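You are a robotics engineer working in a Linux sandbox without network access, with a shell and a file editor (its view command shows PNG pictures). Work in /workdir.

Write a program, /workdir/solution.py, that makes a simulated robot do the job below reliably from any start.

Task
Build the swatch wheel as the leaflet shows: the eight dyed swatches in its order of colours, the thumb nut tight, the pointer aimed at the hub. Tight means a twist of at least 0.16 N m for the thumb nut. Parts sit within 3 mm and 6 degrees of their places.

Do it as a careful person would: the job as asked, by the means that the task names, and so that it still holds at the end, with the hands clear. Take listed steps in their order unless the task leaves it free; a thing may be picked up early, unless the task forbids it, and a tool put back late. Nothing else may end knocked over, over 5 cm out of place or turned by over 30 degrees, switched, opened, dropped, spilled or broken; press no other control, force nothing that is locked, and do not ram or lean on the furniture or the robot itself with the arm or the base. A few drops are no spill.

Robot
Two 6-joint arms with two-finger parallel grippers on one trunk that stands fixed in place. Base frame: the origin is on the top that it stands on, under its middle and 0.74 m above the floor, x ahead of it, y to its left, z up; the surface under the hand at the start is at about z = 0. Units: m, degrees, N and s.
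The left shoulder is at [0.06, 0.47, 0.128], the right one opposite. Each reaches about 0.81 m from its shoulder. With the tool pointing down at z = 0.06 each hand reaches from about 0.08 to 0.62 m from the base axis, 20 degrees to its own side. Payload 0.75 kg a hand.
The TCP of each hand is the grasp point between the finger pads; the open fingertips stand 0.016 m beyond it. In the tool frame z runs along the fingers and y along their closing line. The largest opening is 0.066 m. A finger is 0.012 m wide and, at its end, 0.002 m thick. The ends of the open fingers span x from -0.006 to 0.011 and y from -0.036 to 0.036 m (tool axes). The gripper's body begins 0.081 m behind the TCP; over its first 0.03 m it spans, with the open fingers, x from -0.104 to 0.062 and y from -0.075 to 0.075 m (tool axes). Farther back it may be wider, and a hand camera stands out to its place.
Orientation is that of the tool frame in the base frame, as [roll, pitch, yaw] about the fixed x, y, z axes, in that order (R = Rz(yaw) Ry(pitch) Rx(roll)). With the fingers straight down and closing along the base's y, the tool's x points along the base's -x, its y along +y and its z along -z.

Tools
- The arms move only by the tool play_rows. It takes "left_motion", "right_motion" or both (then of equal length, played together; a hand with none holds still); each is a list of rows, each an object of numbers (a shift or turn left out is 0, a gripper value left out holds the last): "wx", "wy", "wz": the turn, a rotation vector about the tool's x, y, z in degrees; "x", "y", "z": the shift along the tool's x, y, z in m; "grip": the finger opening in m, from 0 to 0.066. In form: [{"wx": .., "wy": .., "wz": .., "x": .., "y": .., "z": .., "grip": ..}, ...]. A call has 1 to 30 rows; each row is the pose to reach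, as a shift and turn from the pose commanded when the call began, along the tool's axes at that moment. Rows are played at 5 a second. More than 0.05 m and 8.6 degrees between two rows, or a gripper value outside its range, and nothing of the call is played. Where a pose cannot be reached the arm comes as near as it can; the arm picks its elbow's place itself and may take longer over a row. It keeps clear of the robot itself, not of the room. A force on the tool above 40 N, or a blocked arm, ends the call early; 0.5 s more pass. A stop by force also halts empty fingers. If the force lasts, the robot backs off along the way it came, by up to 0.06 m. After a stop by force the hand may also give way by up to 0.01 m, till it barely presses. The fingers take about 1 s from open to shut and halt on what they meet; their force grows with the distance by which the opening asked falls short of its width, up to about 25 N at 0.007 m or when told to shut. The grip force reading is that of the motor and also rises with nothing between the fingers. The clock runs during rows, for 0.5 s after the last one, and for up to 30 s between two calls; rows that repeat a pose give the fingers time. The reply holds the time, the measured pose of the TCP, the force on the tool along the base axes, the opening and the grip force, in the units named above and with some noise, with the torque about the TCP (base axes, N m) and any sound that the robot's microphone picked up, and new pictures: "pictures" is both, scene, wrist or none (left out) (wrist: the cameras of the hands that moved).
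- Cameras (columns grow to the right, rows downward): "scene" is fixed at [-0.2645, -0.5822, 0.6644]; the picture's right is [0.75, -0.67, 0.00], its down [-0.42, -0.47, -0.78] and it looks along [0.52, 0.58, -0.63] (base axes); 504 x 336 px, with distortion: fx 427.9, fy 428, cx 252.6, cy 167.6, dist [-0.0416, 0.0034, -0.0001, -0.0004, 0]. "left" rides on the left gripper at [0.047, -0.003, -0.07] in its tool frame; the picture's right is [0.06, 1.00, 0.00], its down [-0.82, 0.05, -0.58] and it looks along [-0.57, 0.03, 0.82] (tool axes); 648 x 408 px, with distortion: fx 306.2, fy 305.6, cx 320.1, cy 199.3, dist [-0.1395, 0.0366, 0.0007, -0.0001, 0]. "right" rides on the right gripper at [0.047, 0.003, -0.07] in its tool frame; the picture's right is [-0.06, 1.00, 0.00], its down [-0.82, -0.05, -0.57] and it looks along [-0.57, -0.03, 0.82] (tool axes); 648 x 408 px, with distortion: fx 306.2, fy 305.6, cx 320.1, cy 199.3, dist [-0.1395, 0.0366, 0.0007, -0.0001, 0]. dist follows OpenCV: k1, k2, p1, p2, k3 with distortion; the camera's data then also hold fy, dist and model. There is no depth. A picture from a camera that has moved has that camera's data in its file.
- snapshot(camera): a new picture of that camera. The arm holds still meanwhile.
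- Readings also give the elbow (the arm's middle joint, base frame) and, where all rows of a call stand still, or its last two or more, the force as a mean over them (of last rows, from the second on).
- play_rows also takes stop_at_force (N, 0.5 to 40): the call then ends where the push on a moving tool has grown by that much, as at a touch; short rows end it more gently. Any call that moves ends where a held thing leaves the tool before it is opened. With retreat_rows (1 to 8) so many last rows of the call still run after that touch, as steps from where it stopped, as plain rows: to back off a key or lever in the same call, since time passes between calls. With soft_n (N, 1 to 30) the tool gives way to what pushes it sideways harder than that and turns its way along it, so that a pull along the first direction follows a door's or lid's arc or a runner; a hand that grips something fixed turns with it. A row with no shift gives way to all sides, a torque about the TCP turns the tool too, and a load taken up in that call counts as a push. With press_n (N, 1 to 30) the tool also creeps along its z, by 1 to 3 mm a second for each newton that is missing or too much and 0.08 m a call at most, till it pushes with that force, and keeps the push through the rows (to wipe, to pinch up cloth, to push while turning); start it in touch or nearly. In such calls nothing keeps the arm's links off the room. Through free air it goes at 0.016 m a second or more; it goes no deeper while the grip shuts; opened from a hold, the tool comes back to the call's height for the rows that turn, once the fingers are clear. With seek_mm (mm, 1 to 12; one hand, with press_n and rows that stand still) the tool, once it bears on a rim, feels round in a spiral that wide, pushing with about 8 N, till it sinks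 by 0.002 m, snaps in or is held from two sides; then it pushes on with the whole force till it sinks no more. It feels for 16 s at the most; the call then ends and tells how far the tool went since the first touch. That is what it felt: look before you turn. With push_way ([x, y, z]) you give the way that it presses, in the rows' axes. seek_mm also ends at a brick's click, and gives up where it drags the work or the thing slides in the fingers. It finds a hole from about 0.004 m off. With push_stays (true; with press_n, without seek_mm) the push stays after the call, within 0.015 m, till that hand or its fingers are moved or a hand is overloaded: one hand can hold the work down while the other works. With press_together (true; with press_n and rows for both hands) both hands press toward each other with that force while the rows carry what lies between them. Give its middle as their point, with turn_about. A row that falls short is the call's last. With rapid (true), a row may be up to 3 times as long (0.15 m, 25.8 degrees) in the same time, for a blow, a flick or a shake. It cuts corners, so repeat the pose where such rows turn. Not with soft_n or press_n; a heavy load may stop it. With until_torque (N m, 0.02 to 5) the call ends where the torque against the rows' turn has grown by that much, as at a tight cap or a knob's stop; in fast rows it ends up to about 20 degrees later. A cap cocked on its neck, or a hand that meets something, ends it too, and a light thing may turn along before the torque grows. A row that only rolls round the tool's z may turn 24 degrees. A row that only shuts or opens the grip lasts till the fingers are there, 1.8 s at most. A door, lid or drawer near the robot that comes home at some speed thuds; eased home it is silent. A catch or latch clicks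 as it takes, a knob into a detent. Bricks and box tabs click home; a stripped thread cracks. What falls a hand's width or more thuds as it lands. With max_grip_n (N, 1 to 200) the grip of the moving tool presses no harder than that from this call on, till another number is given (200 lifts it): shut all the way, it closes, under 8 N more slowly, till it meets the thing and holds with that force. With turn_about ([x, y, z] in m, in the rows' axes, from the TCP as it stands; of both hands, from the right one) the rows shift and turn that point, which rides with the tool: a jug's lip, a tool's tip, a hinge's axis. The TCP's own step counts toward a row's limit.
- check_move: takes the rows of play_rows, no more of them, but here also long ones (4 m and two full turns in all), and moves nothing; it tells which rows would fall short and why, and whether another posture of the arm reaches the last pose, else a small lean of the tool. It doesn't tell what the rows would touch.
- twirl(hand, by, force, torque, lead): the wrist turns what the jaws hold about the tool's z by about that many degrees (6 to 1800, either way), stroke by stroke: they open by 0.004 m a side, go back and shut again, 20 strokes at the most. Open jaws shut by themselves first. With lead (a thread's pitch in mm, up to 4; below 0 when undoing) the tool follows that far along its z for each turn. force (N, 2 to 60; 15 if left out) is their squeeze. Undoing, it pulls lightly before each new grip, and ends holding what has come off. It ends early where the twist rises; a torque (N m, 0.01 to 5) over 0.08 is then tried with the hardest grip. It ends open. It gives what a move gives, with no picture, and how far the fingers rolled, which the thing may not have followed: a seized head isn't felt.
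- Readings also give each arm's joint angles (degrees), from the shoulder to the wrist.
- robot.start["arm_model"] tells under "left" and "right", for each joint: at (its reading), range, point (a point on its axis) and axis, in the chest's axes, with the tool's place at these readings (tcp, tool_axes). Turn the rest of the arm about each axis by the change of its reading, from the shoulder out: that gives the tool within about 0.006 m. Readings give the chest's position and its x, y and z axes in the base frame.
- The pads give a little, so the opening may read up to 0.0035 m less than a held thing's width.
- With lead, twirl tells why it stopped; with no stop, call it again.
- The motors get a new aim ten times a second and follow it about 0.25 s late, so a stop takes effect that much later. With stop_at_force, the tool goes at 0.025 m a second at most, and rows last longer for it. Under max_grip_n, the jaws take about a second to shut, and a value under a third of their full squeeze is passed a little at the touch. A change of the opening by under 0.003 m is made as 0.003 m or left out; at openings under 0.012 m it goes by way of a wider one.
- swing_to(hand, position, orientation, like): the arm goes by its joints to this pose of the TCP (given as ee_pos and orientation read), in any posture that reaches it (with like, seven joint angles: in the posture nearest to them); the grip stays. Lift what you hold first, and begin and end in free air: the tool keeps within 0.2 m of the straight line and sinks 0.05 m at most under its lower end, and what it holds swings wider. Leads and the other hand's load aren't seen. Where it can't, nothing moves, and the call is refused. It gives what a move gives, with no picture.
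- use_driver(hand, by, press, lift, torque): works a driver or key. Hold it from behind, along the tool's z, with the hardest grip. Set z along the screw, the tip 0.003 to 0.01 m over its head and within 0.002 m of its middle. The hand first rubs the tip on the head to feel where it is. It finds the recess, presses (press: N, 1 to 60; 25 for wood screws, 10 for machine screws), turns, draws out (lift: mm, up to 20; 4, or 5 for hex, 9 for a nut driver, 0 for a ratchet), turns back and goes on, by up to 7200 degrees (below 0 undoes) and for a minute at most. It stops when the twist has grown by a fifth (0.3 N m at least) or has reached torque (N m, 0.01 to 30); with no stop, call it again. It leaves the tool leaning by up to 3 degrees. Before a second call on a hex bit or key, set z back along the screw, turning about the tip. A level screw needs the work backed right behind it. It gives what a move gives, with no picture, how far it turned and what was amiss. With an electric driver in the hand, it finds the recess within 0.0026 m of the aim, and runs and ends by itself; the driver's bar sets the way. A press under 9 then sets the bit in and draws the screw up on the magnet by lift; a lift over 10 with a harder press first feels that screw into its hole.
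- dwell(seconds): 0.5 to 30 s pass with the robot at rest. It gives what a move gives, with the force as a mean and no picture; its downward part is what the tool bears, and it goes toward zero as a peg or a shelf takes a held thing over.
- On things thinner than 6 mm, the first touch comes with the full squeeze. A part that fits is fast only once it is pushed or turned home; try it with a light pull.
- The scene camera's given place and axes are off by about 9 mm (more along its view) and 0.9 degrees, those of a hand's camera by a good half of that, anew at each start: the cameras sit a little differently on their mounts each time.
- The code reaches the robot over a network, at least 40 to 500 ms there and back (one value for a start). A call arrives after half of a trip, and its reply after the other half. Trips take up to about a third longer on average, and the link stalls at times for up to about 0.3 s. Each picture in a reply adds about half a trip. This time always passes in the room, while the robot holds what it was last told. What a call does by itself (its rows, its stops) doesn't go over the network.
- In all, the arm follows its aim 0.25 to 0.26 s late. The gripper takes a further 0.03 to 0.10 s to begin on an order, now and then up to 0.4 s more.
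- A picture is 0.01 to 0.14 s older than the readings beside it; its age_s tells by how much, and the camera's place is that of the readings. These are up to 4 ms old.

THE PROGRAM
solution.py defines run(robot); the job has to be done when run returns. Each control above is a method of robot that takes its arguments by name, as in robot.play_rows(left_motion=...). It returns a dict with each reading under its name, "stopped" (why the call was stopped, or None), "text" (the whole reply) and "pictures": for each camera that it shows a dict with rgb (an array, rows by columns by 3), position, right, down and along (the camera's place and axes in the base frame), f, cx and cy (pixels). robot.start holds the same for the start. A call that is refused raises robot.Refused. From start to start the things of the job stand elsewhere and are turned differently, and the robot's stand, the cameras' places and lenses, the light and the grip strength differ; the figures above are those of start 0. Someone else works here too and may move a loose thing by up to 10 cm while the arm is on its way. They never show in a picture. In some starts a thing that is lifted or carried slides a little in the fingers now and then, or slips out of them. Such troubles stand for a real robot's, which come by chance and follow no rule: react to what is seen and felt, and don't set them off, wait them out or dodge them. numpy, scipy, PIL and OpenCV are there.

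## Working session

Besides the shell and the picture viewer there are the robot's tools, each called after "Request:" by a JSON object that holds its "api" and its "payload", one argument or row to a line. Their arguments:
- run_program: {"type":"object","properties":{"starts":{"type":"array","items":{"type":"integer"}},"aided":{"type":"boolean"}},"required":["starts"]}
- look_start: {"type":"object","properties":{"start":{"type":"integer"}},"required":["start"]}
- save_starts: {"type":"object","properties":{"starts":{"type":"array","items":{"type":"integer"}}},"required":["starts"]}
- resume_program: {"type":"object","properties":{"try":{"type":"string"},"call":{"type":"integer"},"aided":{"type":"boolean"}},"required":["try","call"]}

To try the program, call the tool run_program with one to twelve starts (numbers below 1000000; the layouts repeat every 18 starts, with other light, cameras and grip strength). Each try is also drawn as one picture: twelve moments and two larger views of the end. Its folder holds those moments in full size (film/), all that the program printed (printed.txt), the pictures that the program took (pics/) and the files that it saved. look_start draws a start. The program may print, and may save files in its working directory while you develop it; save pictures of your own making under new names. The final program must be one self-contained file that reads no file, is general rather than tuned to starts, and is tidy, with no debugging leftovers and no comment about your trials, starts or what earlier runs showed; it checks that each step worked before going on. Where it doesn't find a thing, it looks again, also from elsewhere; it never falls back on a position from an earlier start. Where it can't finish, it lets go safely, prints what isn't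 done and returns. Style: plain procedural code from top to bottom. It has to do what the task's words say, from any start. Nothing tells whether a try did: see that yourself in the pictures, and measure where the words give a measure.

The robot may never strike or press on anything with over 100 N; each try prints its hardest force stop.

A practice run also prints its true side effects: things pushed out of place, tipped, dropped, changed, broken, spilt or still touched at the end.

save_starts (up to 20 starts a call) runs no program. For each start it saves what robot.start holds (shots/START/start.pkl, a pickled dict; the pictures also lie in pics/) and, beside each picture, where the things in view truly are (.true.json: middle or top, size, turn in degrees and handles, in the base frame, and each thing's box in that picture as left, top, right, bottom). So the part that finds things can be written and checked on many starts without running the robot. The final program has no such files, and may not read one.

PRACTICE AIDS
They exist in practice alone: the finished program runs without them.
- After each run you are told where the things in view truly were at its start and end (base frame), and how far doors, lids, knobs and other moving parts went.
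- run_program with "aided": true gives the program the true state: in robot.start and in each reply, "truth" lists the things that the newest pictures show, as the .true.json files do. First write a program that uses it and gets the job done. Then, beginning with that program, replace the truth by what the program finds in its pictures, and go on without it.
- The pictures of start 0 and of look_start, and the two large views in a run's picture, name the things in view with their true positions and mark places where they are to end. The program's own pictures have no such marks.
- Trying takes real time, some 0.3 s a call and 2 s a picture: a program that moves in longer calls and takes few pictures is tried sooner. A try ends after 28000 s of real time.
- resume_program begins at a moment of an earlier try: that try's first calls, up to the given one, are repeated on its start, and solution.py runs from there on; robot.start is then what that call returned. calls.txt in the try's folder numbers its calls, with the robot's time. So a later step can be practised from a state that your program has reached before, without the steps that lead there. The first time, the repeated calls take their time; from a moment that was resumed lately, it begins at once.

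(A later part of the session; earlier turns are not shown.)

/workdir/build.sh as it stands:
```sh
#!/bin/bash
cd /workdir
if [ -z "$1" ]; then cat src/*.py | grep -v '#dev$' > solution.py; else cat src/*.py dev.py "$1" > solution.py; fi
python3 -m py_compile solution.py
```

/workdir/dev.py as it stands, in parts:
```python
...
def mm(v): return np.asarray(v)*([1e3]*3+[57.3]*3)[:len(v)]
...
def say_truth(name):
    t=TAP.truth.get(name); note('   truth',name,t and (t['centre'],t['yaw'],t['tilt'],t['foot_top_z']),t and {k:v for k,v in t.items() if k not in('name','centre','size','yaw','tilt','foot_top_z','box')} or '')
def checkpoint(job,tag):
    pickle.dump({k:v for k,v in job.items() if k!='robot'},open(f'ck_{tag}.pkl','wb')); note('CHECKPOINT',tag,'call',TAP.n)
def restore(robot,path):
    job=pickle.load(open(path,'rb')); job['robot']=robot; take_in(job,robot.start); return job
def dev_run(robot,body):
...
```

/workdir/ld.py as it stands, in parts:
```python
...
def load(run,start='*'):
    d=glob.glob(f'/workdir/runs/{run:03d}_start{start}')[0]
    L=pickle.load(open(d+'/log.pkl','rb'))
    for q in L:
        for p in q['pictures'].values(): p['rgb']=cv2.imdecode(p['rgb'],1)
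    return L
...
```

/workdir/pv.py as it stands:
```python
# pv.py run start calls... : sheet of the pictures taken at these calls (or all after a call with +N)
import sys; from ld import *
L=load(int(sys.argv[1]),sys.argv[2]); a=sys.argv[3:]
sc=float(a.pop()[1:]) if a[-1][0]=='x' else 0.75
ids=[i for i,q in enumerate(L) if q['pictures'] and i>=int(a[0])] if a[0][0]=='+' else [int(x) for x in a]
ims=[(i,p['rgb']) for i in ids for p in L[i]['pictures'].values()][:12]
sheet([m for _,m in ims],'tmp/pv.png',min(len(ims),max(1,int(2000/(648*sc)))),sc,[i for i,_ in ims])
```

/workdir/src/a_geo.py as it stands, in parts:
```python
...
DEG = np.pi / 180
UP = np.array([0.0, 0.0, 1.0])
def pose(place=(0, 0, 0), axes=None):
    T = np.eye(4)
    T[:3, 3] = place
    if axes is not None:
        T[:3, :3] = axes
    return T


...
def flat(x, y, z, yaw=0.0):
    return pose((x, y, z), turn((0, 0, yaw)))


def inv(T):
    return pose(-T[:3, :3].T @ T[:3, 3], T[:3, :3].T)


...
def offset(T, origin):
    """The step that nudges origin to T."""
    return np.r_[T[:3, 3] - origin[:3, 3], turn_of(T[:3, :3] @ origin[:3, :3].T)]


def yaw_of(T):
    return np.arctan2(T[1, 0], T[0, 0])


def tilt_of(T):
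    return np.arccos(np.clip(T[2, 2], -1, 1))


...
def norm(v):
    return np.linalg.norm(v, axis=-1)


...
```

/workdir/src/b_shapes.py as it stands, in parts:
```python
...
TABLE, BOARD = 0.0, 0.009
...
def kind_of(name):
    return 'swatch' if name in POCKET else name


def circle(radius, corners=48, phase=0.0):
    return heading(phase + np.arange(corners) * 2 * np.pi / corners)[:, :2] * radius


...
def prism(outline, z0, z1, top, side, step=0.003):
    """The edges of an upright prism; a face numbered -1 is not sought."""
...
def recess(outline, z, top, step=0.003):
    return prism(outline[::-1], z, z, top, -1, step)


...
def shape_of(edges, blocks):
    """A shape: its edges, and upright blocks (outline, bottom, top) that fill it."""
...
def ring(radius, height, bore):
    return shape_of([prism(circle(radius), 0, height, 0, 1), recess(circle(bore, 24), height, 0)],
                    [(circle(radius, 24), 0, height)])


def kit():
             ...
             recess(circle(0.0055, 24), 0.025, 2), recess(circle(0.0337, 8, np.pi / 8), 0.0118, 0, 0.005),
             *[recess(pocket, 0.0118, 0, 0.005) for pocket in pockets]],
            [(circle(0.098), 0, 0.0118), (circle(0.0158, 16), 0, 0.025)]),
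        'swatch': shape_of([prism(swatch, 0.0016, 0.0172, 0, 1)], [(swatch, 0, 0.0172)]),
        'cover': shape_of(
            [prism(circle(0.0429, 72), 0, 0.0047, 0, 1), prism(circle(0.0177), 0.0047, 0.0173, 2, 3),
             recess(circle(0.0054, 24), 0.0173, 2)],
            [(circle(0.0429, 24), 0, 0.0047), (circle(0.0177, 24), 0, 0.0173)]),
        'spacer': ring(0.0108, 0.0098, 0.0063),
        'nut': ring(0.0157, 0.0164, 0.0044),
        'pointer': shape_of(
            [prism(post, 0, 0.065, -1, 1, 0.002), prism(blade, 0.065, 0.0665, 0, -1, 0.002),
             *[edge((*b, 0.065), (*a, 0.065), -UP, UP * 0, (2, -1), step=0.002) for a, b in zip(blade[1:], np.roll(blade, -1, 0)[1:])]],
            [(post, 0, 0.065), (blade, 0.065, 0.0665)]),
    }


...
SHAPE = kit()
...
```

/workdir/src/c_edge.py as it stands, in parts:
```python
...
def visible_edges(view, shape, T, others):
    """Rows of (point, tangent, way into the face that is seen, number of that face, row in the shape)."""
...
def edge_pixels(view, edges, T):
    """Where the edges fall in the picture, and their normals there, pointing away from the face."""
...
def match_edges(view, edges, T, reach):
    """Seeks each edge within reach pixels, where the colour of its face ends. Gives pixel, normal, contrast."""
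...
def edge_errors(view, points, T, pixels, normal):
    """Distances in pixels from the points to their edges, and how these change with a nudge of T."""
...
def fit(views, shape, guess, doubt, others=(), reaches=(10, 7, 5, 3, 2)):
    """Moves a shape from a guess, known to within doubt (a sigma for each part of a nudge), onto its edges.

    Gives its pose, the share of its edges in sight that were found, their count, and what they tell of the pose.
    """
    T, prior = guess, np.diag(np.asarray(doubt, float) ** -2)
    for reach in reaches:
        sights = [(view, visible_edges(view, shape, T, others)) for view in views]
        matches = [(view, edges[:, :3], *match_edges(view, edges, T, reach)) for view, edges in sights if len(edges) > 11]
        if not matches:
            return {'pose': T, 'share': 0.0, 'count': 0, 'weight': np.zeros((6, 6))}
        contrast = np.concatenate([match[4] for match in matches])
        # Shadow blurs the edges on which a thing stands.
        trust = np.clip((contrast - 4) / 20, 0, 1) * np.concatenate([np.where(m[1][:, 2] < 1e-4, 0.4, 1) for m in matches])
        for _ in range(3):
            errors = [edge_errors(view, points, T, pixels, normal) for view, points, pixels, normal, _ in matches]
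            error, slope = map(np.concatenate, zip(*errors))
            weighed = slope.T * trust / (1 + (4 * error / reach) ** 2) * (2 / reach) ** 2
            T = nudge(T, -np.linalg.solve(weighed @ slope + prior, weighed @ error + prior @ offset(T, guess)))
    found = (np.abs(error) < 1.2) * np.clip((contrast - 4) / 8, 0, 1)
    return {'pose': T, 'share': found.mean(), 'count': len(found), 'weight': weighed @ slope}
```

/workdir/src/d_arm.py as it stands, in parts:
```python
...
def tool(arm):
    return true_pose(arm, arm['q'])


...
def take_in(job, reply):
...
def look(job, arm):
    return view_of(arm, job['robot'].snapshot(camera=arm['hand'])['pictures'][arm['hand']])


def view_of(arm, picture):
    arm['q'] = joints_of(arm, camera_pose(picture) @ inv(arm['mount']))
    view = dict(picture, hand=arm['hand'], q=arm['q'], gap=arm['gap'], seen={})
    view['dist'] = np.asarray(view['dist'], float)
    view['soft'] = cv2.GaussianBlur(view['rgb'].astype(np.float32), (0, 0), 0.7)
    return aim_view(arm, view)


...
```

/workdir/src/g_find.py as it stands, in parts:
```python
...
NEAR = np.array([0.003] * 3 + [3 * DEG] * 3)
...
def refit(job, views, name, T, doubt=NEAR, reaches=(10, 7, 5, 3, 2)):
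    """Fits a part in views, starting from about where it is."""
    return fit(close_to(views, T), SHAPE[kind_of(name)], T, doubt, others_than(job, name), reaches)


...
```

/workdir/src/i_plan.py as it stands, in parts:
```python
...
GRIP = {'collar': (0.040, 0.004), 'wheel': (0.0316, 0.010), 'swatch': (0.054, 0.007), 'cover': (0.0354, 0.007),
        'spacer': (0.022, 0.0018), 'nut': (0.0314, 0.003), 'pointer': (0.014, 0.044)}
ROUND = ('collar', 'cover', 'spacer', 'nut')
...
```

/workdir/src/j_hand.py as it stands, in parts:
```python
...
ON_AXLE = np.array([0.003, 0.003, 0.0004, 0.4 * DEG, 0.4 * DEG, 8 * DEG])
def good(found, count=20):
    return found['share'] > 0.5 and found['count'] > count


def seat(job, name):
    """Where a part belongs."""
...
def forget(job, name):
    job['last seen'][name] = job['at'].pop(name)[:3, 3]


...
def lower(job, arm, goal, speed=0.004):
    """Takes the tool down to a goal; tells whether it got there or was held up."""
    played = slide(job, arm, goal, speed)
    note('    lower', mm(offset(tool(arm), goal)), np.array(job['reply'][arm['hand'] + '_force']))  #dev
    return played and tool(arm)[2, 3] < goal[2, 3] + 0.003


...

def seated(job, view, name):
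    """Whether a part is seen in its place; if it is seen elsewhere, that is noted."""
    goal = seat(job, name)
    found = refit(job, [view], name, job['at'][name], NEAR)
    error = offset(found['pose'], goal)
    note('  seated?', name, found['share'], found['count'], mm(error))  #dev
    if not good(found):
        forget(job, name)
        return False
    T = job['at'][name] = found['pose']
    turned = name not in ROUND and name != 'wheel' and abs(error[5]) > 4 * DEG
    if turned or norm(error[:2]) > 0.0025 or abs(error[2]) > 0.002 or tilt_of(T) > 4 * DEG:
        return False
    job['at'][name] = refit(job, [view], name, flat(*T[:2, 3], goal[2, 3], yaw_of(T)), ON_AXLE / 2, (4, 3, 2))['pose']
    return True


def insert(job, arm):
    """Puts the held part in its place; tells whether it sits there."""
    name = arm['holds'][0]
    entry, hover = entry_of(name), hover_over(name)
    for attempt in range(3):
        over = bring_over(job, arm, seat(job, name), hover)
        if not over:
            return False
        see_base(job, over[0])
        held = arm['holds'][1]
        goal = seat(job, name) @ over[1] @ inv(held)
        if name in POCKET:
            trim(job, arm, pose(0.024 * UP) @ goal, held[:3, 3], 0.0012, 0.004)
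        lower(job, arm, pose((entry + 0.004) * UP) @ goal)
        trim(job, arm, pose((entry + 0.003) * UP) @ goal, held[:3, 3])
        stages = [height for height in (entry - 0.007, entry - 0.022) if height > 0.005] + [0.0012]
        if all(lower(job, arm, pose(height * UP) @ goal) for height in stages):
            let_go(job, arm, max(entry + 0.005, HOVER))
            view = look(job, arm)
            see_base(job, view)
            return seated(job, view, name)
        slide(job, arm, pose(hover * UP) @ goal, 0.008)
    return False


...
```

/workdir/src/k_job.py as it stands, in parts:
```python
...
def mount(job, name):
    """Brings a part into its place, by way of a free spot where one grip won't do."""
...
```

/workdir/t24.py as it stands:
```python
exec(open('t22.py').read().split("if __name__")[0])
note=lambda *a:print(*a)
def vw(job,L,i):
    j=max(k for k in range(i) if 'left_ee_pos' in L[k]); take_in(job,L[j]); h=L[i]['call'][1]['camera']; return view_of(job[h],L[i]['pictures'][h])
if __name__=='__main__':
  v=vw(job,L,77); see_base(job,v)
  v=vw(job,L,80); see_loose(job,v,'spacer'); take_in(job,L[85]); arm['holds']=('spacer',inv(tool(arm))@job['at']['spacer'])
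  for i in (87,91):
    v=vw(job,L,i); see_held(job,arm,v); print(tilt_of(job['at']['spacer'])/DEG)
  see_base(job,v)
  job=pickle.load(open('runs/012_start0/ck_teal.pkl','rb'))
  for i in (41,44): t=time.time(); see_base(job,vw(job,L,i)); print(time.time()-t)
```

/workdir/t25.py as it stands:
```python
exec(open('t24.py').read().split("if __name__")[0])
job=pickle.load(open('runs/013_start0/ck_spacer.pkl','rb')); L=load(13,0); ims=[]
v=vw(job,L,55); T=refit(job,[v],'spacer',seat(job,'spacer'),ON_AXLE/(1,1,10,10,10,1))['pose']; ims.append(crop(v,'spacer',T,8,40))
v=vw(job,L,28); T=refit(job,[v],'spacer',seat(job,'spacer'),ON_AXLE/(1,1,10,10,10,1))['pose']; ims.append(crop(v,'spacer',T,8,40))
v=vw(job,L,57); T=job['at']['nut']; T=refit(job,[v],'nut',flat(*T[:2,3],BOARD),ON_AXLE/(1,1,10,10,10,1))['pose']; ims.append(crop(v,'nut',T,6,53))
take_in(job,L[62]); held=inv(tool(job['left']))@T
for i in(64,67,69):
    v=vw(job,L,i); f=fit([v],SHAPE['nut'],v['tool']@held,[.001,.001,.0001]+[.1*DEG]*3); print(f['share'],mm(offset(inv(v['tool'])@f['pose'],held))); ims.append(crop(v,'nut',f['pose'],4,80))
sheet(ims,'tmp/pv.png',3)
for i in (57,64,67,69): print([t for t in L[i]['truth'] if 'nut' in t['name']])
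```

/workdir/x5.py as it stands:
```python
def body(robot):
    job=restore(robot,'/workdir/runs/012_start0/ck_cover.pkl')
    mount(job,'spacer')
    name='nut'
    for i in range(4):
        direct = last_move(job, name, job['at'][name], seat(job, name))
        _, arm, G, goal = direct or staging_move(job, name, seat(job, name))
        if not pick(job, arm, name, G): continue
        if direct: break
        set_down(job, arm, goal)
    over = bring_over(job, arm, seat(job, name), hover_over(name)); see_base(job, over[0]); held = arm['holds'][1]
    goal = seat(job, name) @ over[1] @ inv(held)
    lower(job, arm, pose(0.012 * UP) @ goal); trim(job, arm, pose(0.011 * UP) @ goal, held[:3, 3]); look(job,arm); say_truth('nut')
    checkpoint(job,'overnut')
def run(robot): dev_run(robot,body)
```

View /workdir/tmp/pv.png

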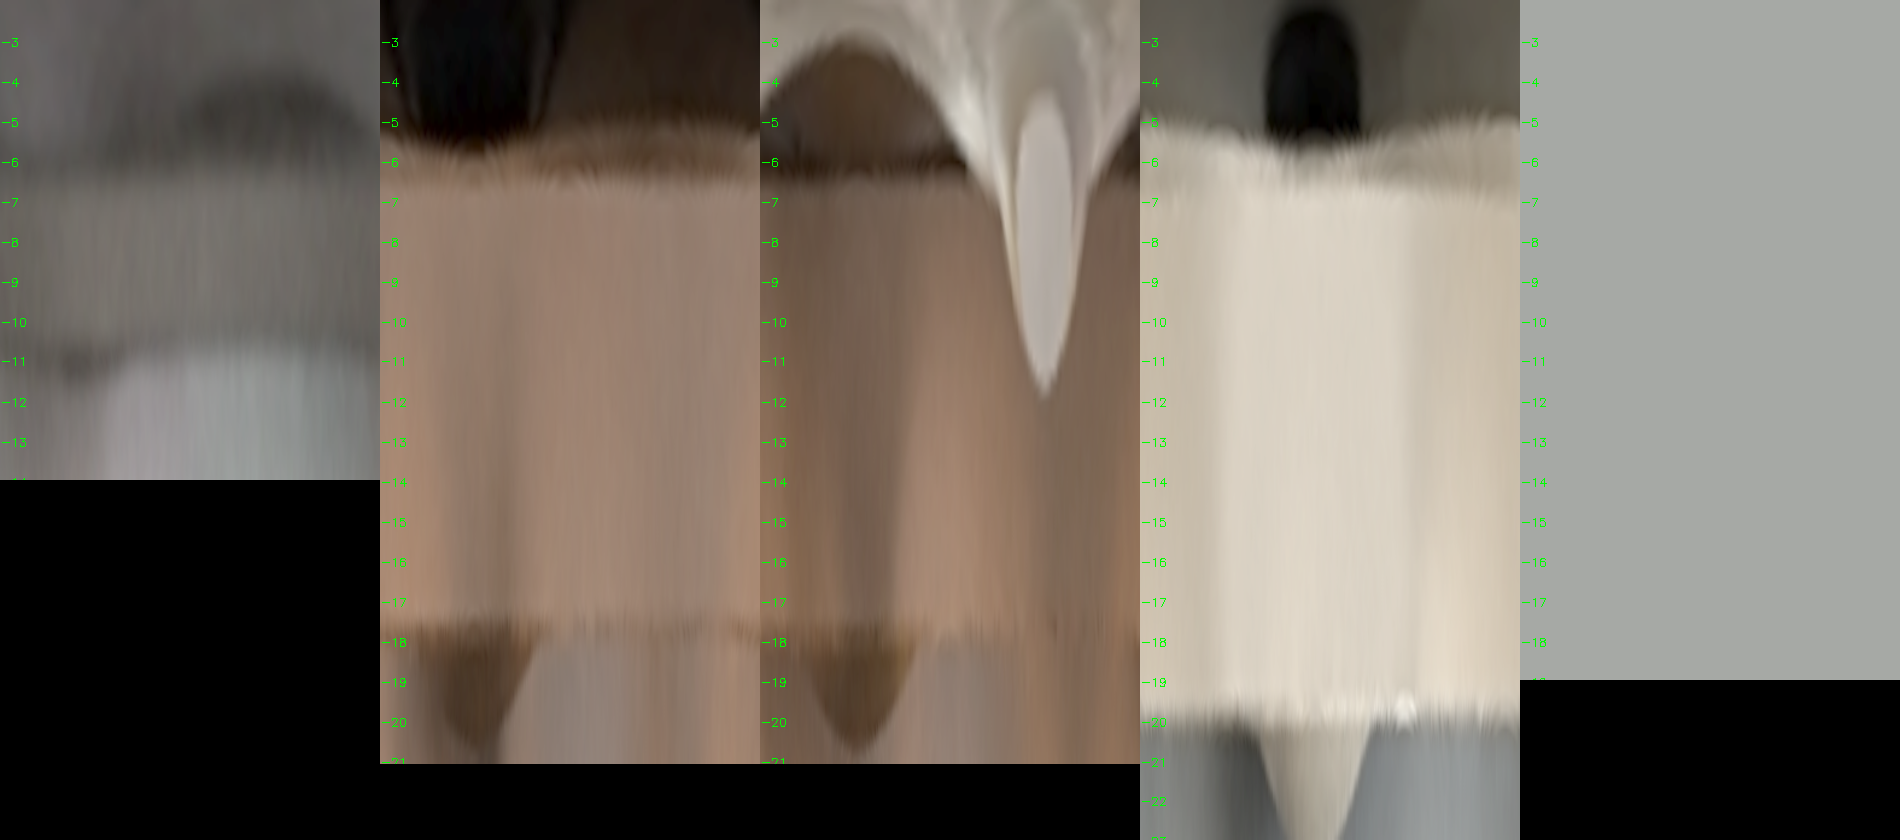

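```bash
cd /workdir && cat >> off.py <<'E'
def crop(v,n,T,sc=6,r=50,shape=None):
    e=visible_edges(v,shape or SHAPE[kind_of(n)],T,[]); px,nn,c=match_edges(v,e,T,2); at=edge_pixels(v,e,T)[0]; err=((at-px)*nn).sum(1)
    c0=at.mean(0).astype(int); x0,y0=max(c0[0]-r,0),max(c0[1]-r,0); im=cv2.resize((255*(v['rgb'][y0:y0+2*r,x0:x0+2*r]/255)**.7).astype('u1'),None,fx=sc,fy=sc,interpolation=cv2.INTER_CUBIC)
    for p,ok,cc in zip(at,np.abs(err)<1.2,c): cv2.circle(im,tuple(((p-(x0,y0)+.5)*sc).astype(int)),2,(0,255,0) if ok and cc>10 else (0,255,255) if ok and cc>4 else (255,0,0),-1)
    return im
def vw(job,L,i):
    j=max(k for k in range(i) if 'left_ee_pos' in L[k])
    if 'left_finger_gap' in L[j]: take_in(job,L[j])
    h=L[i]['call'][1]['camera']; return view_of(job[h],L[i]['pictures'][h])
def ck(run,s,tag): return pickle.load(open(f'/workdir/runs/{run:03d}_start{s}/ck_{tag}.pkl','rb'))
def note(*a): print(*a)
E
sed -i "1s/.*/exec(open('off.py').read())/" t25.py; python3 t25.py
```

```text
0.65516186 [ 0.55  0.36  0.01 -0.01  0.   -0.  ]
0.7065185 [ 0.5   0.38  0.08  0.   -0.   -0.  ]
0.67387545 [ 0.5   0.37  0.07  0.   -0.   -0.  ]
[{'name': 'thumb nut', 'centre': [0.454, 0.04, 0.018], 'size': [0.032, 0.032, 0.017], 'yaw': 5.0, 'tilt': 0, 'foot_top_z': [0.009, 0.026]}]
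[{'name': 'thumb nut', 'centre': [0.453, 0.041, 0.05], 'size': [0.032, 0.032, 0.017], 'yaw': 5.0, 'tilt': 0, 'foot_top_z': [0.041, 0.058]}]
[{'name': 'thumb nut', 'centre': [0.337, 0.07, 0.128], 'size': [0.032, 0.032, 0.017], 'yaw': -95.0, 'tilt': 9, 'foot_top_z': [0.116, 0.14]}]
[{'name': 'thumb nut', 'centre': [0.335, 0.068, 0.121], 'size': [0.032, 0.032, 0.017], 'yaw': -95.0, 'tilt': 8, 'foot_top_z': [0.109, 0.132]}]
```

View /workdir/tmp/pv.png

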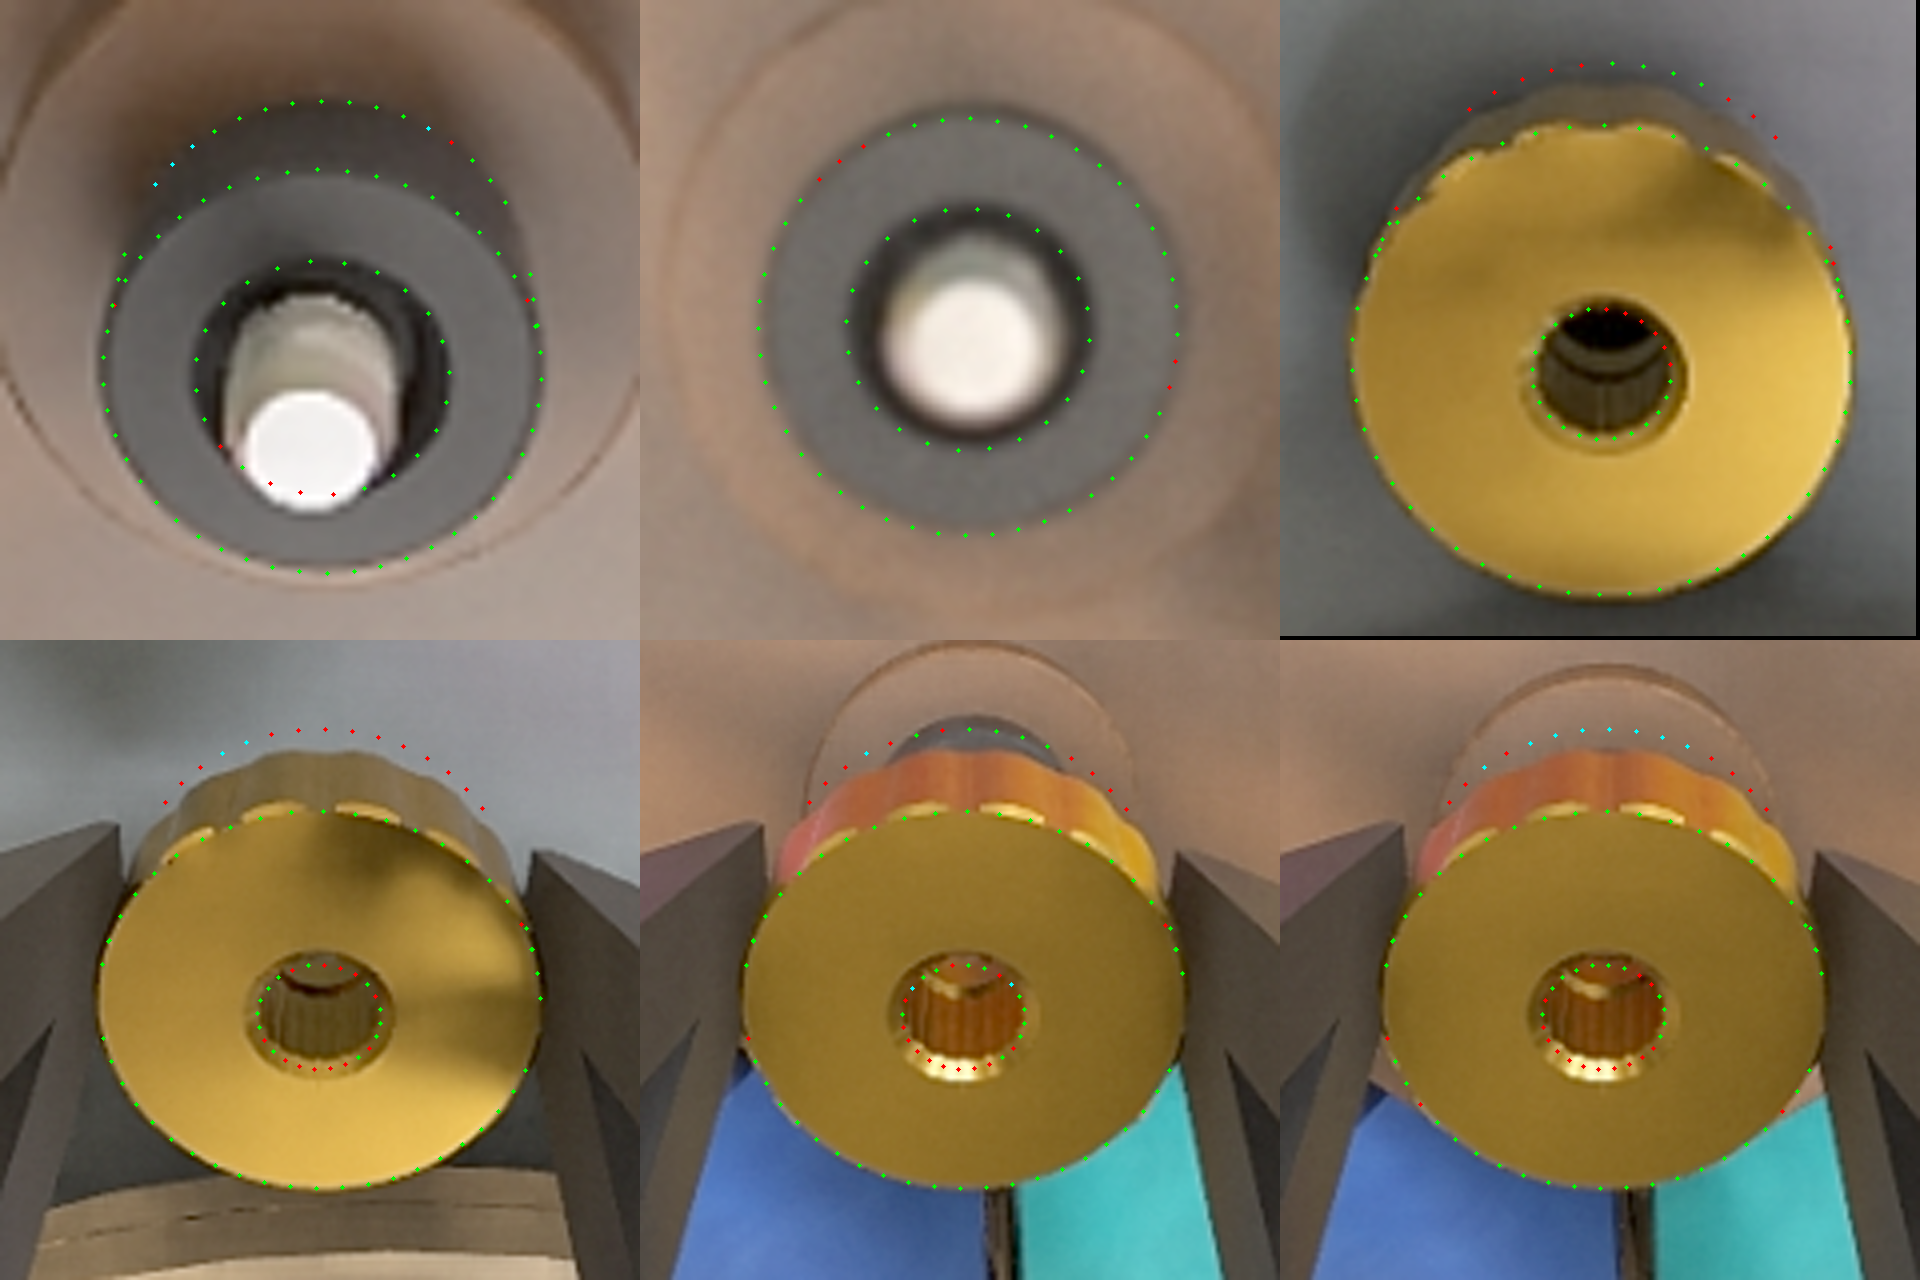

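```bash
cd /workdir && cat > t26.py <<'E'
exec(open('off.py').read())
job=ck(13,0,'spacer'); L=load(13,0); S=[]
v=vw(job,L,57); T=job['at']['nut']; T=refit(job,[v],'nut',flat(*T[:2,3],BOARD),ON_AXLE/(1,1,10,10,10,1))['pose']; S.append((v,T))
take_in(job,L[62]); held=inv(tool(job['left']))@T
for i in(64,67,69): v=vw(job,L,i); S.append((v,v['tool']@held))
def mk(p):
    p={k:x*1e-3 for k,x in p.items()}
    return shape_of([prism(circle(p['r']),p['b'],p['h'],0,1),recess(circle(p['m'],24),p['mz'],0)],[(circle(p['r'],24),p['b'],p['h'])])
def score(p,say=0):
    sh=mk(p); o=[]
    for v,T in S:
        f=fit([v],sh,T,[.001,.001,.0001]+[.1*DEG]*3,[],(5,3,2)); e=visible_edges(v,sh,f['pose'],[]); px,n,c=match_edges(v,e,f['pose'],2); err,_=edge_errors(v,e[:,:3],f['pose'],px,n); o.append(np.mean((c>4)/(1+(err/.7)**2)))
        if say: g=fit([v],sh,T,NEAR,[],(8,5,3,2)); print(f['share'],g['share'],mm(offset(g['pose'],f['pose'])))
    return np.mean(o)
for m0 in (4.4,5.3):
  p=dict(r=15.7,b=5,h=16.8,m=m0,mz=17); best=score(p); print(best)
  for st in(.8,.4,.2,.1):
    for k in p:
        for d in(st,-st):
            while True:
                q=dict(p); q[k]+=d; s=score(q)
                if s<=best or q['mz']>17.1: break
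                p,best=q,s
  print(best,{k:round(x,2) for k,x in p.items()},flush=True); score(p,1)
E
python3 t26.py
```

```text
0.6548780509512322
0.8257148469272703 {'r': 15.7, 'b': 4.5, 'h': 16.5, 'm': 5.2, 'mz': 16.2}
0.9117647 0.984375 [-0.31 -0.13 -0.23 -0.58  1.19 -0.04]
0.96825397 0.96875 [-0.03 -0.06 -0.07 -0.3   0.01  0.06]
0.96825397 0.96825397 [-0.04 -0.06  0.08 -0.14  0.14  0.14]
0.93650794 0.93650794 [-0.02 -0.03  0.03 -0.1   0.05  0.08]
0.7564710194111888
0.8257148469272703 {'r': 15.7, 'b': 4.5, 'h': 16.5, 'm': 5.3, 'mz': 16.2}
0.9117647 0.984375 [-0.31 -0.13 -0.23 -0.58  1.19 -0.04]
0.96825397 0.96875 [-0.03 -0.06 -0.07 -0.3   0.01  0.06]
0.96825397 0.96825397 [-0.04 -0.06  0.08 -0.14  0.14  0.14]
0.93650794 0.93650794 [-0.02 -0.03  0.03 -0.1   0.05  0.08]
```

```bash
cd /workdir && python3 - <<'E'
p='src/b_shapes.py'; s=open(p).read()
s=s.replace("        'nut': ring(0.0157, 0.0164, 0.0044),\n","""        'nut': shape_of([prism(circle(0.0157), 0.0045, 0.0165, 0, 1), recess(circle(0.00525, 24), 0.0163, 0)],
                        [(circle(0.0157, 24), 0.0045, 0.0165), (circle(0.008, 12), 0, 0.0045)]),
""")
open(p,'w').write(s)
p='src/i_plan.py'; s=open(p).read()
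s=s.replace("'nut': (0.0314, 0.003)","'nut': (0.0318, 0.004)")
open(p,'w').write(s)
E
cat > t27.py <<'E'
exec(open('off.py').read())
S=[]
for run,ids in((12,(80,85,87,91)),(13,(3,11,13,15))):
    job=ck(12,0,'cover'); L=load(run,0); v=vw(job,L,ids[0]); T=job['at']['spacer']; T=refit(job,[v],'spacer',flat(*T[:2,3],BOARD),ON_AXLE/(1,1,10,10,10,1))['pose']; S.append((v,T))
    take_in(job,L[ids[1]]); held=inv(tool(job['right']))@T
    for i in ids[2:]: v=vw(job,L,i); S.append((v,v['tool']@held))
job=ck(13,0,'spacer')
for i in(28,31,55): v=vw(job,L,i); T=refit(job,[v],'spacer',seat(job,'spacer'),ON_AXLE/(1,1,10,10,10,1))['pose']; S.append((v,T))
v=vw(job,L,31); T=S[-2][1]; take_in(job,L[35]); held=inv(tool(job['left']))@T
for i in(37,39): v=vw(job,L,i); S.append((v,v['tool']@held))
def mk(p):
    p={k:x*1e-3 for k,x in p.items()}
    return shape_of([prism(circle(p['r']),p['b'],p['h'],0,1),recess(circle(p['m'],24),p['h'],0)],[(circle(p['r'],24),p['b'],p['h'])])
def score(p,say=0):
    sh=mk(p); o=[]
    for v,T in S:
        f=fit([v],sh,T,[.001,.001,.0001]+[.1*DEG]*3,[],(5,3,2)); e=visible_edges(v,sh,f['pose'],[]); px,n,c=match_edges(v,e,f['pose'],2); err,_=edge_errors(v,e[:,:3],f['pose'],px,n); o.append(np.mean((c>4)/(1+(err/.7)**2)))
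        if say: g=fit([v],sh,T,NEAR*2/3,[],(8,5,3,2)); print(round(f['share'],2),round(g['share'],2),mm(offset(g['pose'],f['pose'])))
    return np.mean(o)
p=dict(r=10.8,b=0,h=9.8,m=6.3); best=score(p,1); print(best)
for st in(.4,.2,.1):
    for k in p:
        for d in(st,-st):
            while True:
                q=dict(p); q[k]+=d; s=score(q)
                if s<=best: break
                p,best=q,s
print(best,{k:round(x,2) for k,x in p.items()},flush=True); score(p,1)
E
python3 t27.py
```

```text
0.84 0.85 [ 0.28  0.56  2.73 -0.37 -0.02 -0.  ]
0.75 0.93 [ 0.28  0.65  1.72 -0.34  0.2  -0.  ]
0.71 0.88 [0.31 0.28 2.32 0.16 0.23 0.03]
0.87 0.87 [ 0.28  0.63  2.93 -0.43  0.07 -0.  ]
0.79 0.98 [ 0.39  0.63  1.75 -0.21  0.22 -0.  ]
0.77 0.98 [ 0.17  0.73  1.79 -0.53 -0.23  0.  ]
0.92 0.94 [ 0.23  0.63  3.07 -0.15 -0.02  0.  ]
0.96 0.96 [-0.44  0.07  1.69  0.73 -1.02  0.  ]
0.9 0.93 [ 0.63  0.47  1.11  1.19 -1.44 -0.1 ]
0.7 0.82 [-0.12 -0.15 -0.49 -0.53  2.1   0.02]
0.99 0.99 [ 0.13  0.23 -0.23  1.37 -1.45 -0.02]
0.5994628143214427
0.7600541851838188 {'r': 11.2, 'b': 0.5, 'h': 8.8, 'm': 6.6}
0.96 0.94 [-0.01  0.02  0.19 -0.08  0.1   0.  ]
0.95 0.95 [-0.04 -0.   -0.15  0.23  0.14 -0.  ]
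0.87 0.89 [0.06 0.03 0.38 0.24 0.04 0.03]
0.95 0.97 [ 0.    0.04  0.34 -0.18  0.17 -0.  ]
1.0 0.98 [-0.03  0.01 -0.16  0.36  0.1  -0.  ]
1.0 1.0 [ 0.03 -0.03 -0.17  0.02 -0.28  0.  ]
0.99 1.0 [ 0.03  0.13  0.73 -0.18  0.07  0.  ]
0.95 0.95 [ 0.07  0.06 -0.43  0.13  0.62 -0.05]
0.75 0.91 [-0.01  0.02 -0.6   1.85 -2.59 -0.01]
0.62 0.76 [ 0.06 -0.06 -0.26 -2.08  3.83  0.04]
0.76 0.85 [-0.06 -0.03 -0.25  2.93 -2.8  -0.05]
```

```bash
cd /workdir && sed -i '/^p=dict(r=10.8/,$d' t27.py && cat >> t27.py <<'E'
print(score(dict(r=11,b=.4,h=9.3,m=6.45),1))
E
python3 t27.py; cp src/c_edge.py tmp/c_edge.bak; python3 - <<'E'
p='/workdir/src/c_edge.py'; s=open(p).read()
s=s.replace("""            weighed = slope.T * trust / (1 + (4 * error / reach) ** 2) * (2 / reach) ** 2
""","""            weight = trust / (1 + (4 * error / reach) ** 2) * (2 / reach) ** 2
            # Blur may move all edges outward or inward alike; that says nothing of the pose.
            weighed = slope.T * weight - np.outer(slope.T @ weight, weight) / (weight.sum() + 2)
""")
open(p,'w').write(s)
E
python3 t27.py
```

```text
0.82 0.92 [ 0.12  0.29  1.5  -0.18  0.09 -0.  ]
0.91 0.95 [ 0.06  0.19  0.73 -0.02  0.18 -0.  ]
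0.86 0.89 [0.14 0.05 1.26 0.19 0.08 0.03]
0.84 0.93 [ 0.12  0.28  1.54 -0.21  0.09 -0.  ]
0.89 1.0 [ 0.07  0.2   0.73  0.07  0.17 -0.  ]
0.94 1.0 [ 0.07  0.17  0.77 -0.24 -0.28  0.  ]
0.86 0.96 [ 0.1   0.34  1.75 -0.02  0.02  0.  ]
0.98 0.97 [-0.17  0.01  0.62  0.36 -0.22 -0.04]
0.87 0.92 [ 0.43  0.32  0.49  1.7  -2.28 -0.04]
0.57 0.8 [-0.08 -0.03 -0.13 -1.25  3.52  0.03]
0.7 0.97 [ 0.22  0.25  0.18  2.6  -2.4  -0.04]
0.7072717935395892
0.83 0.92 [ 0.09  0.21  1.16 -0.17  0.08 -0.  ]
0.91 0.95 [ 0.06  0.19  0.8  -0.07  0.19 -0.  ]
0.86 0.89 [0.15 0.05 1.22 0.24 0.01 0.03]
0.86 0.93 [ 0.09  0.23  1.25 -0.19  0.08 -0.  ]
0.89 1.0 [ 0.07  0.2   0.81  0.04  0.16 -0.  ]
0.92 1.0 [ 0.06  0.18  0.87 -0.26 -0.31  0.  ]
0.89 0.96 [ 0.08  0.27  1.34  0.12 -0.04  0.  ]
0.98 0.97 [-0.24 -0.02  0.79  0.35 -0.18 -0.03]
0.88 0.92 [ 0.53  0.38  0.76  1.64 -2.23 -0.04]
0.58 0.77 [-0.15 -0.08  0.01 -1.31  3.52  0.03]
0.71 0.93 [ 0.29  0.32  0.39  2.59 -2.39 -0.04]
0.7081343932578471
```

```bash
cd /workdir && cp tmp/c_edge.bak src/c_edge.py && python3 - <<'E'
p='src/b_shapes.py'; s=open(p).read()
s=s.replace("ring(0.0108, 0.0098, 0.0063)","ring(0.01105, 0.0096, 0.00645)")
open(p,'w').write(s)
p='src/j_hand.py'; s=open(p).read()
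a=s.index("def seated"); b=s.index("def insert")
s=s[:a]+'''def seated(job, view, name):
    """Whether a part is seen in its place; if it is seen elsewhere, that is noted."""
    goal = seat(job, name)
    free = refit(job, [view], name, job['at'][name], NEAR)
    if not good(free):
        forget(job, name)
        return False
    resting = refit(job, [view], name, flat(*free['pose'][:2, 3], goal[2, 3], yaw_of(free['pose'])), ON_AXLE / 2, (6, 4, 3, 2))
    T = job['at'][name] = (resting if resting['share'] > free['share'] - 0.15 else free)['pose']
    error = offset(T, goal)
    note('  seated?', name, free['share'], resting['share'], free['count'], mm(offset(free['pose'], goal)), mm(error))  #dev
    turned = name not in ROUND and name != 'wheel' and abs(error[5]) > 4 * DEG
    return not turned and norm(error[:2]) < 0.0025 and abs(error[2]) < 0.002 and tilt_of(T) < 4 * DEG


'''+s[b:]
open(p,'w').write(s)
s=open('x5.py').read()
s=s.replace("012_start0/ck_cover","013_start0/ck_spacer").replace("    mount(job,'spacer')\n","")
s=s.replace("""    checkpoint(job,'overnut')
""","""    checkpoint(job,'overnut')
    lower(job, arm, pose(0.0065 * UP) @ goal,0.002); look(job,arm); say_truth('nut')
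    checkpoint(job,'onnut')
    for i in range(3):
        take_in(job,robot.twirl(hand='left',by=360,lead=1.25,torque=0.2)); note('twirl',mm(offset(tool(arm),goal)),arm['q']/DEG,arm['gap'],job['reply']['left_force']); look(job,arm); say_truth('nut'); say_truth('stand'); say_truth('wheel')
""")
open('x5.py','w').write(s)
E
./build.sh x5.py
```

```text
(no output)
```

Request:
{"api": "resume_program", "payload": {
  "try": "013_start0",
  "call": 438,
  "aided": true
}}

```text
start 0: the program ran to its end; ended at 1042 s after 27 calls; force stops 0; side effects: none; picture: runs/014_start0/film.png
truly, at the start (base frame, m): wheel stand middle [0.335, 0.038, 0.057], turned -90.0 degrees; bearing collar middle [0.256, 0.263, 0.019], turned 47.0 degrees; ribbed wheel middle [0.356, 0.432, 0.021], turned -107.0 degrees; red swatch middle [0.347, -0.213, 0.018], turned 167.0 degrees; orange swatch middle [0.206, -0.095, 0.016], turned -160.0 degrees; yellow swatch middle [0.45, -0.22, 0.018], turned -15.0 degrees; green swatch middle [0.205, -0.322, 0.016], turned -25.0 degrees; teal swatch middle [0.355, -0.125, 0.018], turned 175.0 degrees; blue swatch middle [0.487, -0.111, 0.018], turned 7.0 degrees; purple swatch middle [0.26, -0.22, 0.018], turned 165.0 degrees; pink swatch middle [0.383, -0.326, 0.018], turned 26.0 degrees; hub cover middle [0.353, 0.227, 0.018], turned -76.0 degrees; hub spacer middle [0.479, -0.031, 0.014], turned -114.0 degrees; pointer post middle [0.489, -0.34, 0.043], turned -38.0 degrees; thumb nut middle [0.454, 0.04, 0.018], turned 5.0 degrees; swatch board middle [0.365, 0.06, 0.005], turned -90.0 degrees
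truly, at the end (base frame, m): wheel stand middle [0.335, 0.038, 0.057], turned -90.0 degrees; ribbed wheel middle [0.336, 0.07, 0.057], turned 89.0 degrees; red swatch middle [0.334, 0.007, 0.06], turned -91.0 degrees; orange swatch middle [0.29, 0.026, 0.06], turned -137.0 degrees; yellow swatch middle [0.272, 0.071, 0.06], turned 179.0 degrees; green swatch middle [0.292, 0.115, 0.06], turned 134.0 degrees; teal swatch middle [0.337, 0.134, 0.06], turned 89.0 degrees; blue swatch middle [0.382, 0.114, 0.06], turned 44.0 degrees; purple swatch middle [0.399, 0.068, 0.06], turned -1.0 degrees; pink swatch middle [0.379, 0.025, 0.06], turned -47.0 degrees; hub cover middle [0.336, 0.07, 0.079], turned -49.0 degrees; hub spacer middle [0.335, 0.069, 0.093], turned 93.0 degrees; pointer post middle [0.489, -0.34, 0.043], turned -38.0 degrees; thumb nut middle [0.336, 0.07, 0.11], turned 145.0 degrees; swatch board middle [0.365, 0.06, 0.005], turned -90.0 degrees; swatch leaflet middle [0.639, 0.13, 0.133], turned -90.0 degrees
```

```bash
cd /workdir && cat runs/014_start0/notes.txt | cut -c1-420
```

```text
[0 852s] pick nut left [-47.22  55.94  37.    -1.01  86.79 151.31]
[2 856s]   loose nut 0.8857301 92 [ 0.24 -0.22  0.21 -0.03  0.08 -1.59]
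[3 858s]     lower [ 1.56  0.17 -0.15 -0.09 -0.17 -0.2 ] [ 1.9 -1.8  2.7]
[5 860s]     trim 2 [ 0.2   0.57 -1.16 -0.01  0.34 -0.19]
[6 862s]     lower [ 0.95  0.03 -0.95 -0.28 -0.1  -0.14] [ 5.3 -5.2  1.4]
[7 863s]     trim 1 [ 0.34 -0.13 -0.56 -0.34  0.03 -0.14]
[10 867s]   held nut 0.80 0.98888886 90 [-0.69  0.06  0.1   0.18 -0.15 -0.01] gap 31.10
[10 867s] put nut 0.28 [-55.09  26.68  72.76  -0.87  80.22  48.71]
[12 872s]   held nut 0.78 0.95555556 90 [-0.19  0.02  0.1   0.16 -0.26 -0.01] gap 31.10
[12 872s]   base 0.8194939 399 [-0.1  -0.07 -0.09  0.01 -0.06  0.02]
[13 874s]     lower [-0.67  0.49 -4.5   0.31  0.38 -0.01] [ 6.8 -7.4  0.3]
[18 880s]     trim 5 [-0.7  -0.08 -0.11 -0.08  0.06 -0.02]
[19 880s]    truth nut ([0.335, 0.07, 0.117], 100.0, 0, [0.108, 0.126]) 
[19 880s] CHECKPOINT overnut call 19
[20 882s]     lower [-0.38 -0.62  1.39 -0.2  -0.01 -0.02] [ 1.  -2.1  6.8]
[21 882s]    truth nut ([0.336, 0.07, 0.114], 102.0, 2, [0.105, 0.123]) 
[21 882s] CHECKPOINT onnut call 21
[22 941s]   TEXT twirl None fingers rolled: 360.0 | strokes: 8
[22 941s] twirl [ -0.35  -0.93   7.22   1.4    1.2  -70.3 ] [-55.52  27.31  70.32  -0.07  83.09 118.49] 0.05 [-1.0, 2.1, -1.0]
[23 941s]    truth nut ([0.335, 0.07, 0.113], 107.0, 0, [0.104, 0.121]) 
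[23 941s]    truth stand ([0.335, 0.038, 0.057], -90.0, 0, [0.009, 0.106]) 
[23 941s]    truth wheel ([0.336, 0.07, 0.057], 89.0, 0, [0.045, 0.07]) 
[24 1003s]   TEXT twirl None fingers rolled: 330.0 | strokes: 6
[24 1003s] twirl [ -0.06  -1.16   0.6    0.79   1.23 -97.62] [-55.3   27.31  71.59  -0.59  81.43 146.09] 0.07 [-2.4, 3.6, -1.8]
[25 1003s]    truth nut ([0.336, 0.07, 0.112], 142.0, 0, [0.103, 0.12]) 
[25 1003s]    truth stand ([0.336, 0.038, 0.057], -90.0, 0, [0.009, 0.106]) 
[25 1003s]    truth wheel ([0.336, 0.07, 0.057], 89.0, 0, [0.045, 0.07]) 
[26 1042s]   TEXT twirl None fingers rolled: 360.0 | strokes: 4
[26 1042s] twirl [ -0.97  -0.4   -4.31   0.46   1.28 -95.63] [-55.22  27.27  72.61  -0.89  80.47 144.22] 0.05 [1.2, -2.4, 0.0]
[27 1042s]    truth nut ([0.336, 0.07, 0.11], 145.0, 0, [0.102, 0.119]) 
[27 1042s]    truth stand ([0.335, 0.038, 0.057], -90.0, 0, [0.009, 0.106]) 
[27 1042s]    truth wheel ([0.336, 0.07, 0.057], 89.0, 0, [0.045, 0.07]) 
[27 1042s] real 308.64 cpu 0.90
```

```bash
cd /workdir && cat > x6.py <<'E'
def body(robot):
    job=restore(robot,'/workdir/runs/014_start0/ck_onnut.pkl'); arm=job['left']; goal=seat(job,'nut')@inv(arm['holds'][1]); arm['holds']=None
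    for i in range(3):
        take_in(job,robot.twirl(hand='left',by=1800,lead=1.25,torque=0.25)); note('twirl',mm(offset(tool(arm),goal)),arm['q']/DEG,arm['gap'],job['reply']['left_force'],job['reply']['left_ft_torque']); look(job,arm); say_truth('nut'); say_truth('stand'); say_truth('wheel')
        checkpoint(job,f'tw{i}')
def run(robot): dev_run(robot,body)
E
./build.sh x6.py
```

```text
(no output)
```

Request:
{"api": "resume_program", "payload": {
  "try": "014_start0",
  "call": 459,
  "aided": true
}}

```text
start 0: the program ran to its end; ended at 1107 s after 6 calls; force stops 0; side effects: none; picture: runs/015_start0/film.png
truly, at the start (base frame, m): wheel stand middle [0.335, 0.038, 0.057], turned -90.0 degrees; bearing collar middle [0.256, 0.263, 0.019], turned 47.0 degrees; ribbed wheel middle [0.356, 0.432, 0.021], turned -107.0 degrees; red swatch middle [0.347, -0.213, 0.018], turned 167.0 degrees; orange swatch middle [0.206, -0.095, 0.016], turned -160.0 degrees; yellow swatch middle [0.45, -0.22, 0.018], turned -15.0 degrees; green swatch middle [0.205, -0.322, 0.016], turned -25.0 degrees; teal swatch middle [0.355, -0.125, 0.018], turned 175.0 degrees; blue swatch middle [0.487, -0.111, 0.018], turned 7.0 degrees; purple swatch middle [0.26, -0.22, 0.018], turned 165.0 degrees; pink swatch middle [0.383, -0.326, 0.018], turned 26.0 degrees; hub cover middle [0.353, 0.227, 0.018], turned -76.0 degrees; hub spacer middle [0.479, -0.031, 0.014], turned -114.0 degrees; pointer post middle [0.489, -0.34, 0.043], turned -38.0 degrees; thumb nut middle [0.454, 0.04, 0.018], turned 5.0 degrees; swatch board middle [0.365, 0.06, 0.005], turned -90.0 degrees
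truly, at the end (base frame, m): wheel stand middle [0.335, 0.039, 0.057], turned -90.0 degrees; ribbed wheel middle [0.335, 0.07, 0.057], turned 89.0 degrees; red swatch middle [0.334, 0.008, 0.06], turned -91.0 degrees; orange swatch middle [0.29, 0.027, 0.06], turned -137.0 degrees; yellow swatch middle [0.272, 0.071, 0.06], turned 179.0 degrees; green swatch middle [0.292, 0.116, 0.06], turned 134.0 degrees; teal swatch middle [0.336, 0.134, 0.06], turned 89.0 degrees; blue swatch middle [0.381, 0.115, 0.06], turned 44.0 degrees; purple swatch middle [0.399, 0.069, 0.06], turned -1.0 degrees; pink swatch middle [0.379, 0.025, 0.06], turned -47.0 degrees; hub cover middle [0.335, 0.07, 0.079], turned -164.0 degrees; hub spacer middle [0.335, 0.071, 0.093], turned -22.0 degrees; pointer post middle [0.489, -0.34, 0.043], turned -38.0 degrees; thumb nut middle [0.335, 0.071, 0.112], turned -53.0 degrees; swatch board middle [0.365, 0.06, 0.005], turned -90.0 degrees; swatch leaflet middle [0.639, 0.13, 0.133], turned -90.0 degrees
```

```bash
cd /workdir && cat runs/015_start0/notes.txt | cut -c1-420; python3 pv.py 15 0 +0 x1
```

```text
[1 968s]   TEXT twirl None fingers rolled: 343.0 | strokes: 8
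[1 968s] twirl [-0.96 -0.3  -3.27  2.02 -1.44 81.77] [-55.58  27.97  71.27  -0.06  81.93 146.33] 0.07 [0.5, -0.4, 1.2] [0.07, -0.01, 0.02]
[2 968s]    truth nut ([0.335, 0.07, 0.113], 121.0, 0, [0.104, 0.121]) 
[2 968s]    truth stand ([0.335, 0.038, 0.057], -90.0, 0, [0.009, 0.106]) 
[2 968s]    truth wheel ([0.336, 0.07, 0.057], 89.0, 0, [0.045, 0.07]) 
[2 968s] CHECKPOINT tw0 call 2
[3 1043s]   TEXT twirl None fingers rolled: 136.0 | strokes: 5
[3 1043s] twirl [  0.16  -0.48 -16.34   2.22  -1.85  79.94] [-55.65  28.81  72.42   0.32  80.15 148.  ] 0.07 [1.5, -2.7, 2.4] [0.09, -0.02, 0.1]
[4 1043s]    truth nut ([0.335, 0.071, 0.112], -53.0, 0, [0.104, 0.121]) 
[4 1043s]    truth stand ([0.335, 0.039, 0.057], -90.0, 0, [0.009, 0.106]) 
[4 1043s]    truth wheel ([0.336, 0.071, 0.057], 89.0, 0, [0.045, 0.07]) 
[4 1043s] CHECKPOINT tw1 call 4
[5 1106s]   TEXT twirl None fingers rolled: 121.0 | strokes: 4
[5 1106s] twirl [ -0.9   -1.75 -21.82   3.11  -2.54  69.01] [-56.16  29.71  72.01   1.1   80.44 158.27] 0.07 [2.0, -2.9, 1.8] [0.06, -0.02, 0.06]
[6 1106s]    truth nut ([0.335, 0.071, 0.112], -53.0, 0, [0.104, 0.121]) 
[6 1106s]    truth stand ([0.335, 0.039, 0.057], -90.0, 0, [0.009, 0.106]) 
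[6 1106s]    truth wheel ([0.335, 0.07, 0.057], 89.0, 0, [0.045, 0.07]) 
[6 1106s] CHECKPOINT tw2 call 6
[6 1106s] real 278.51 cpu 0.29
```

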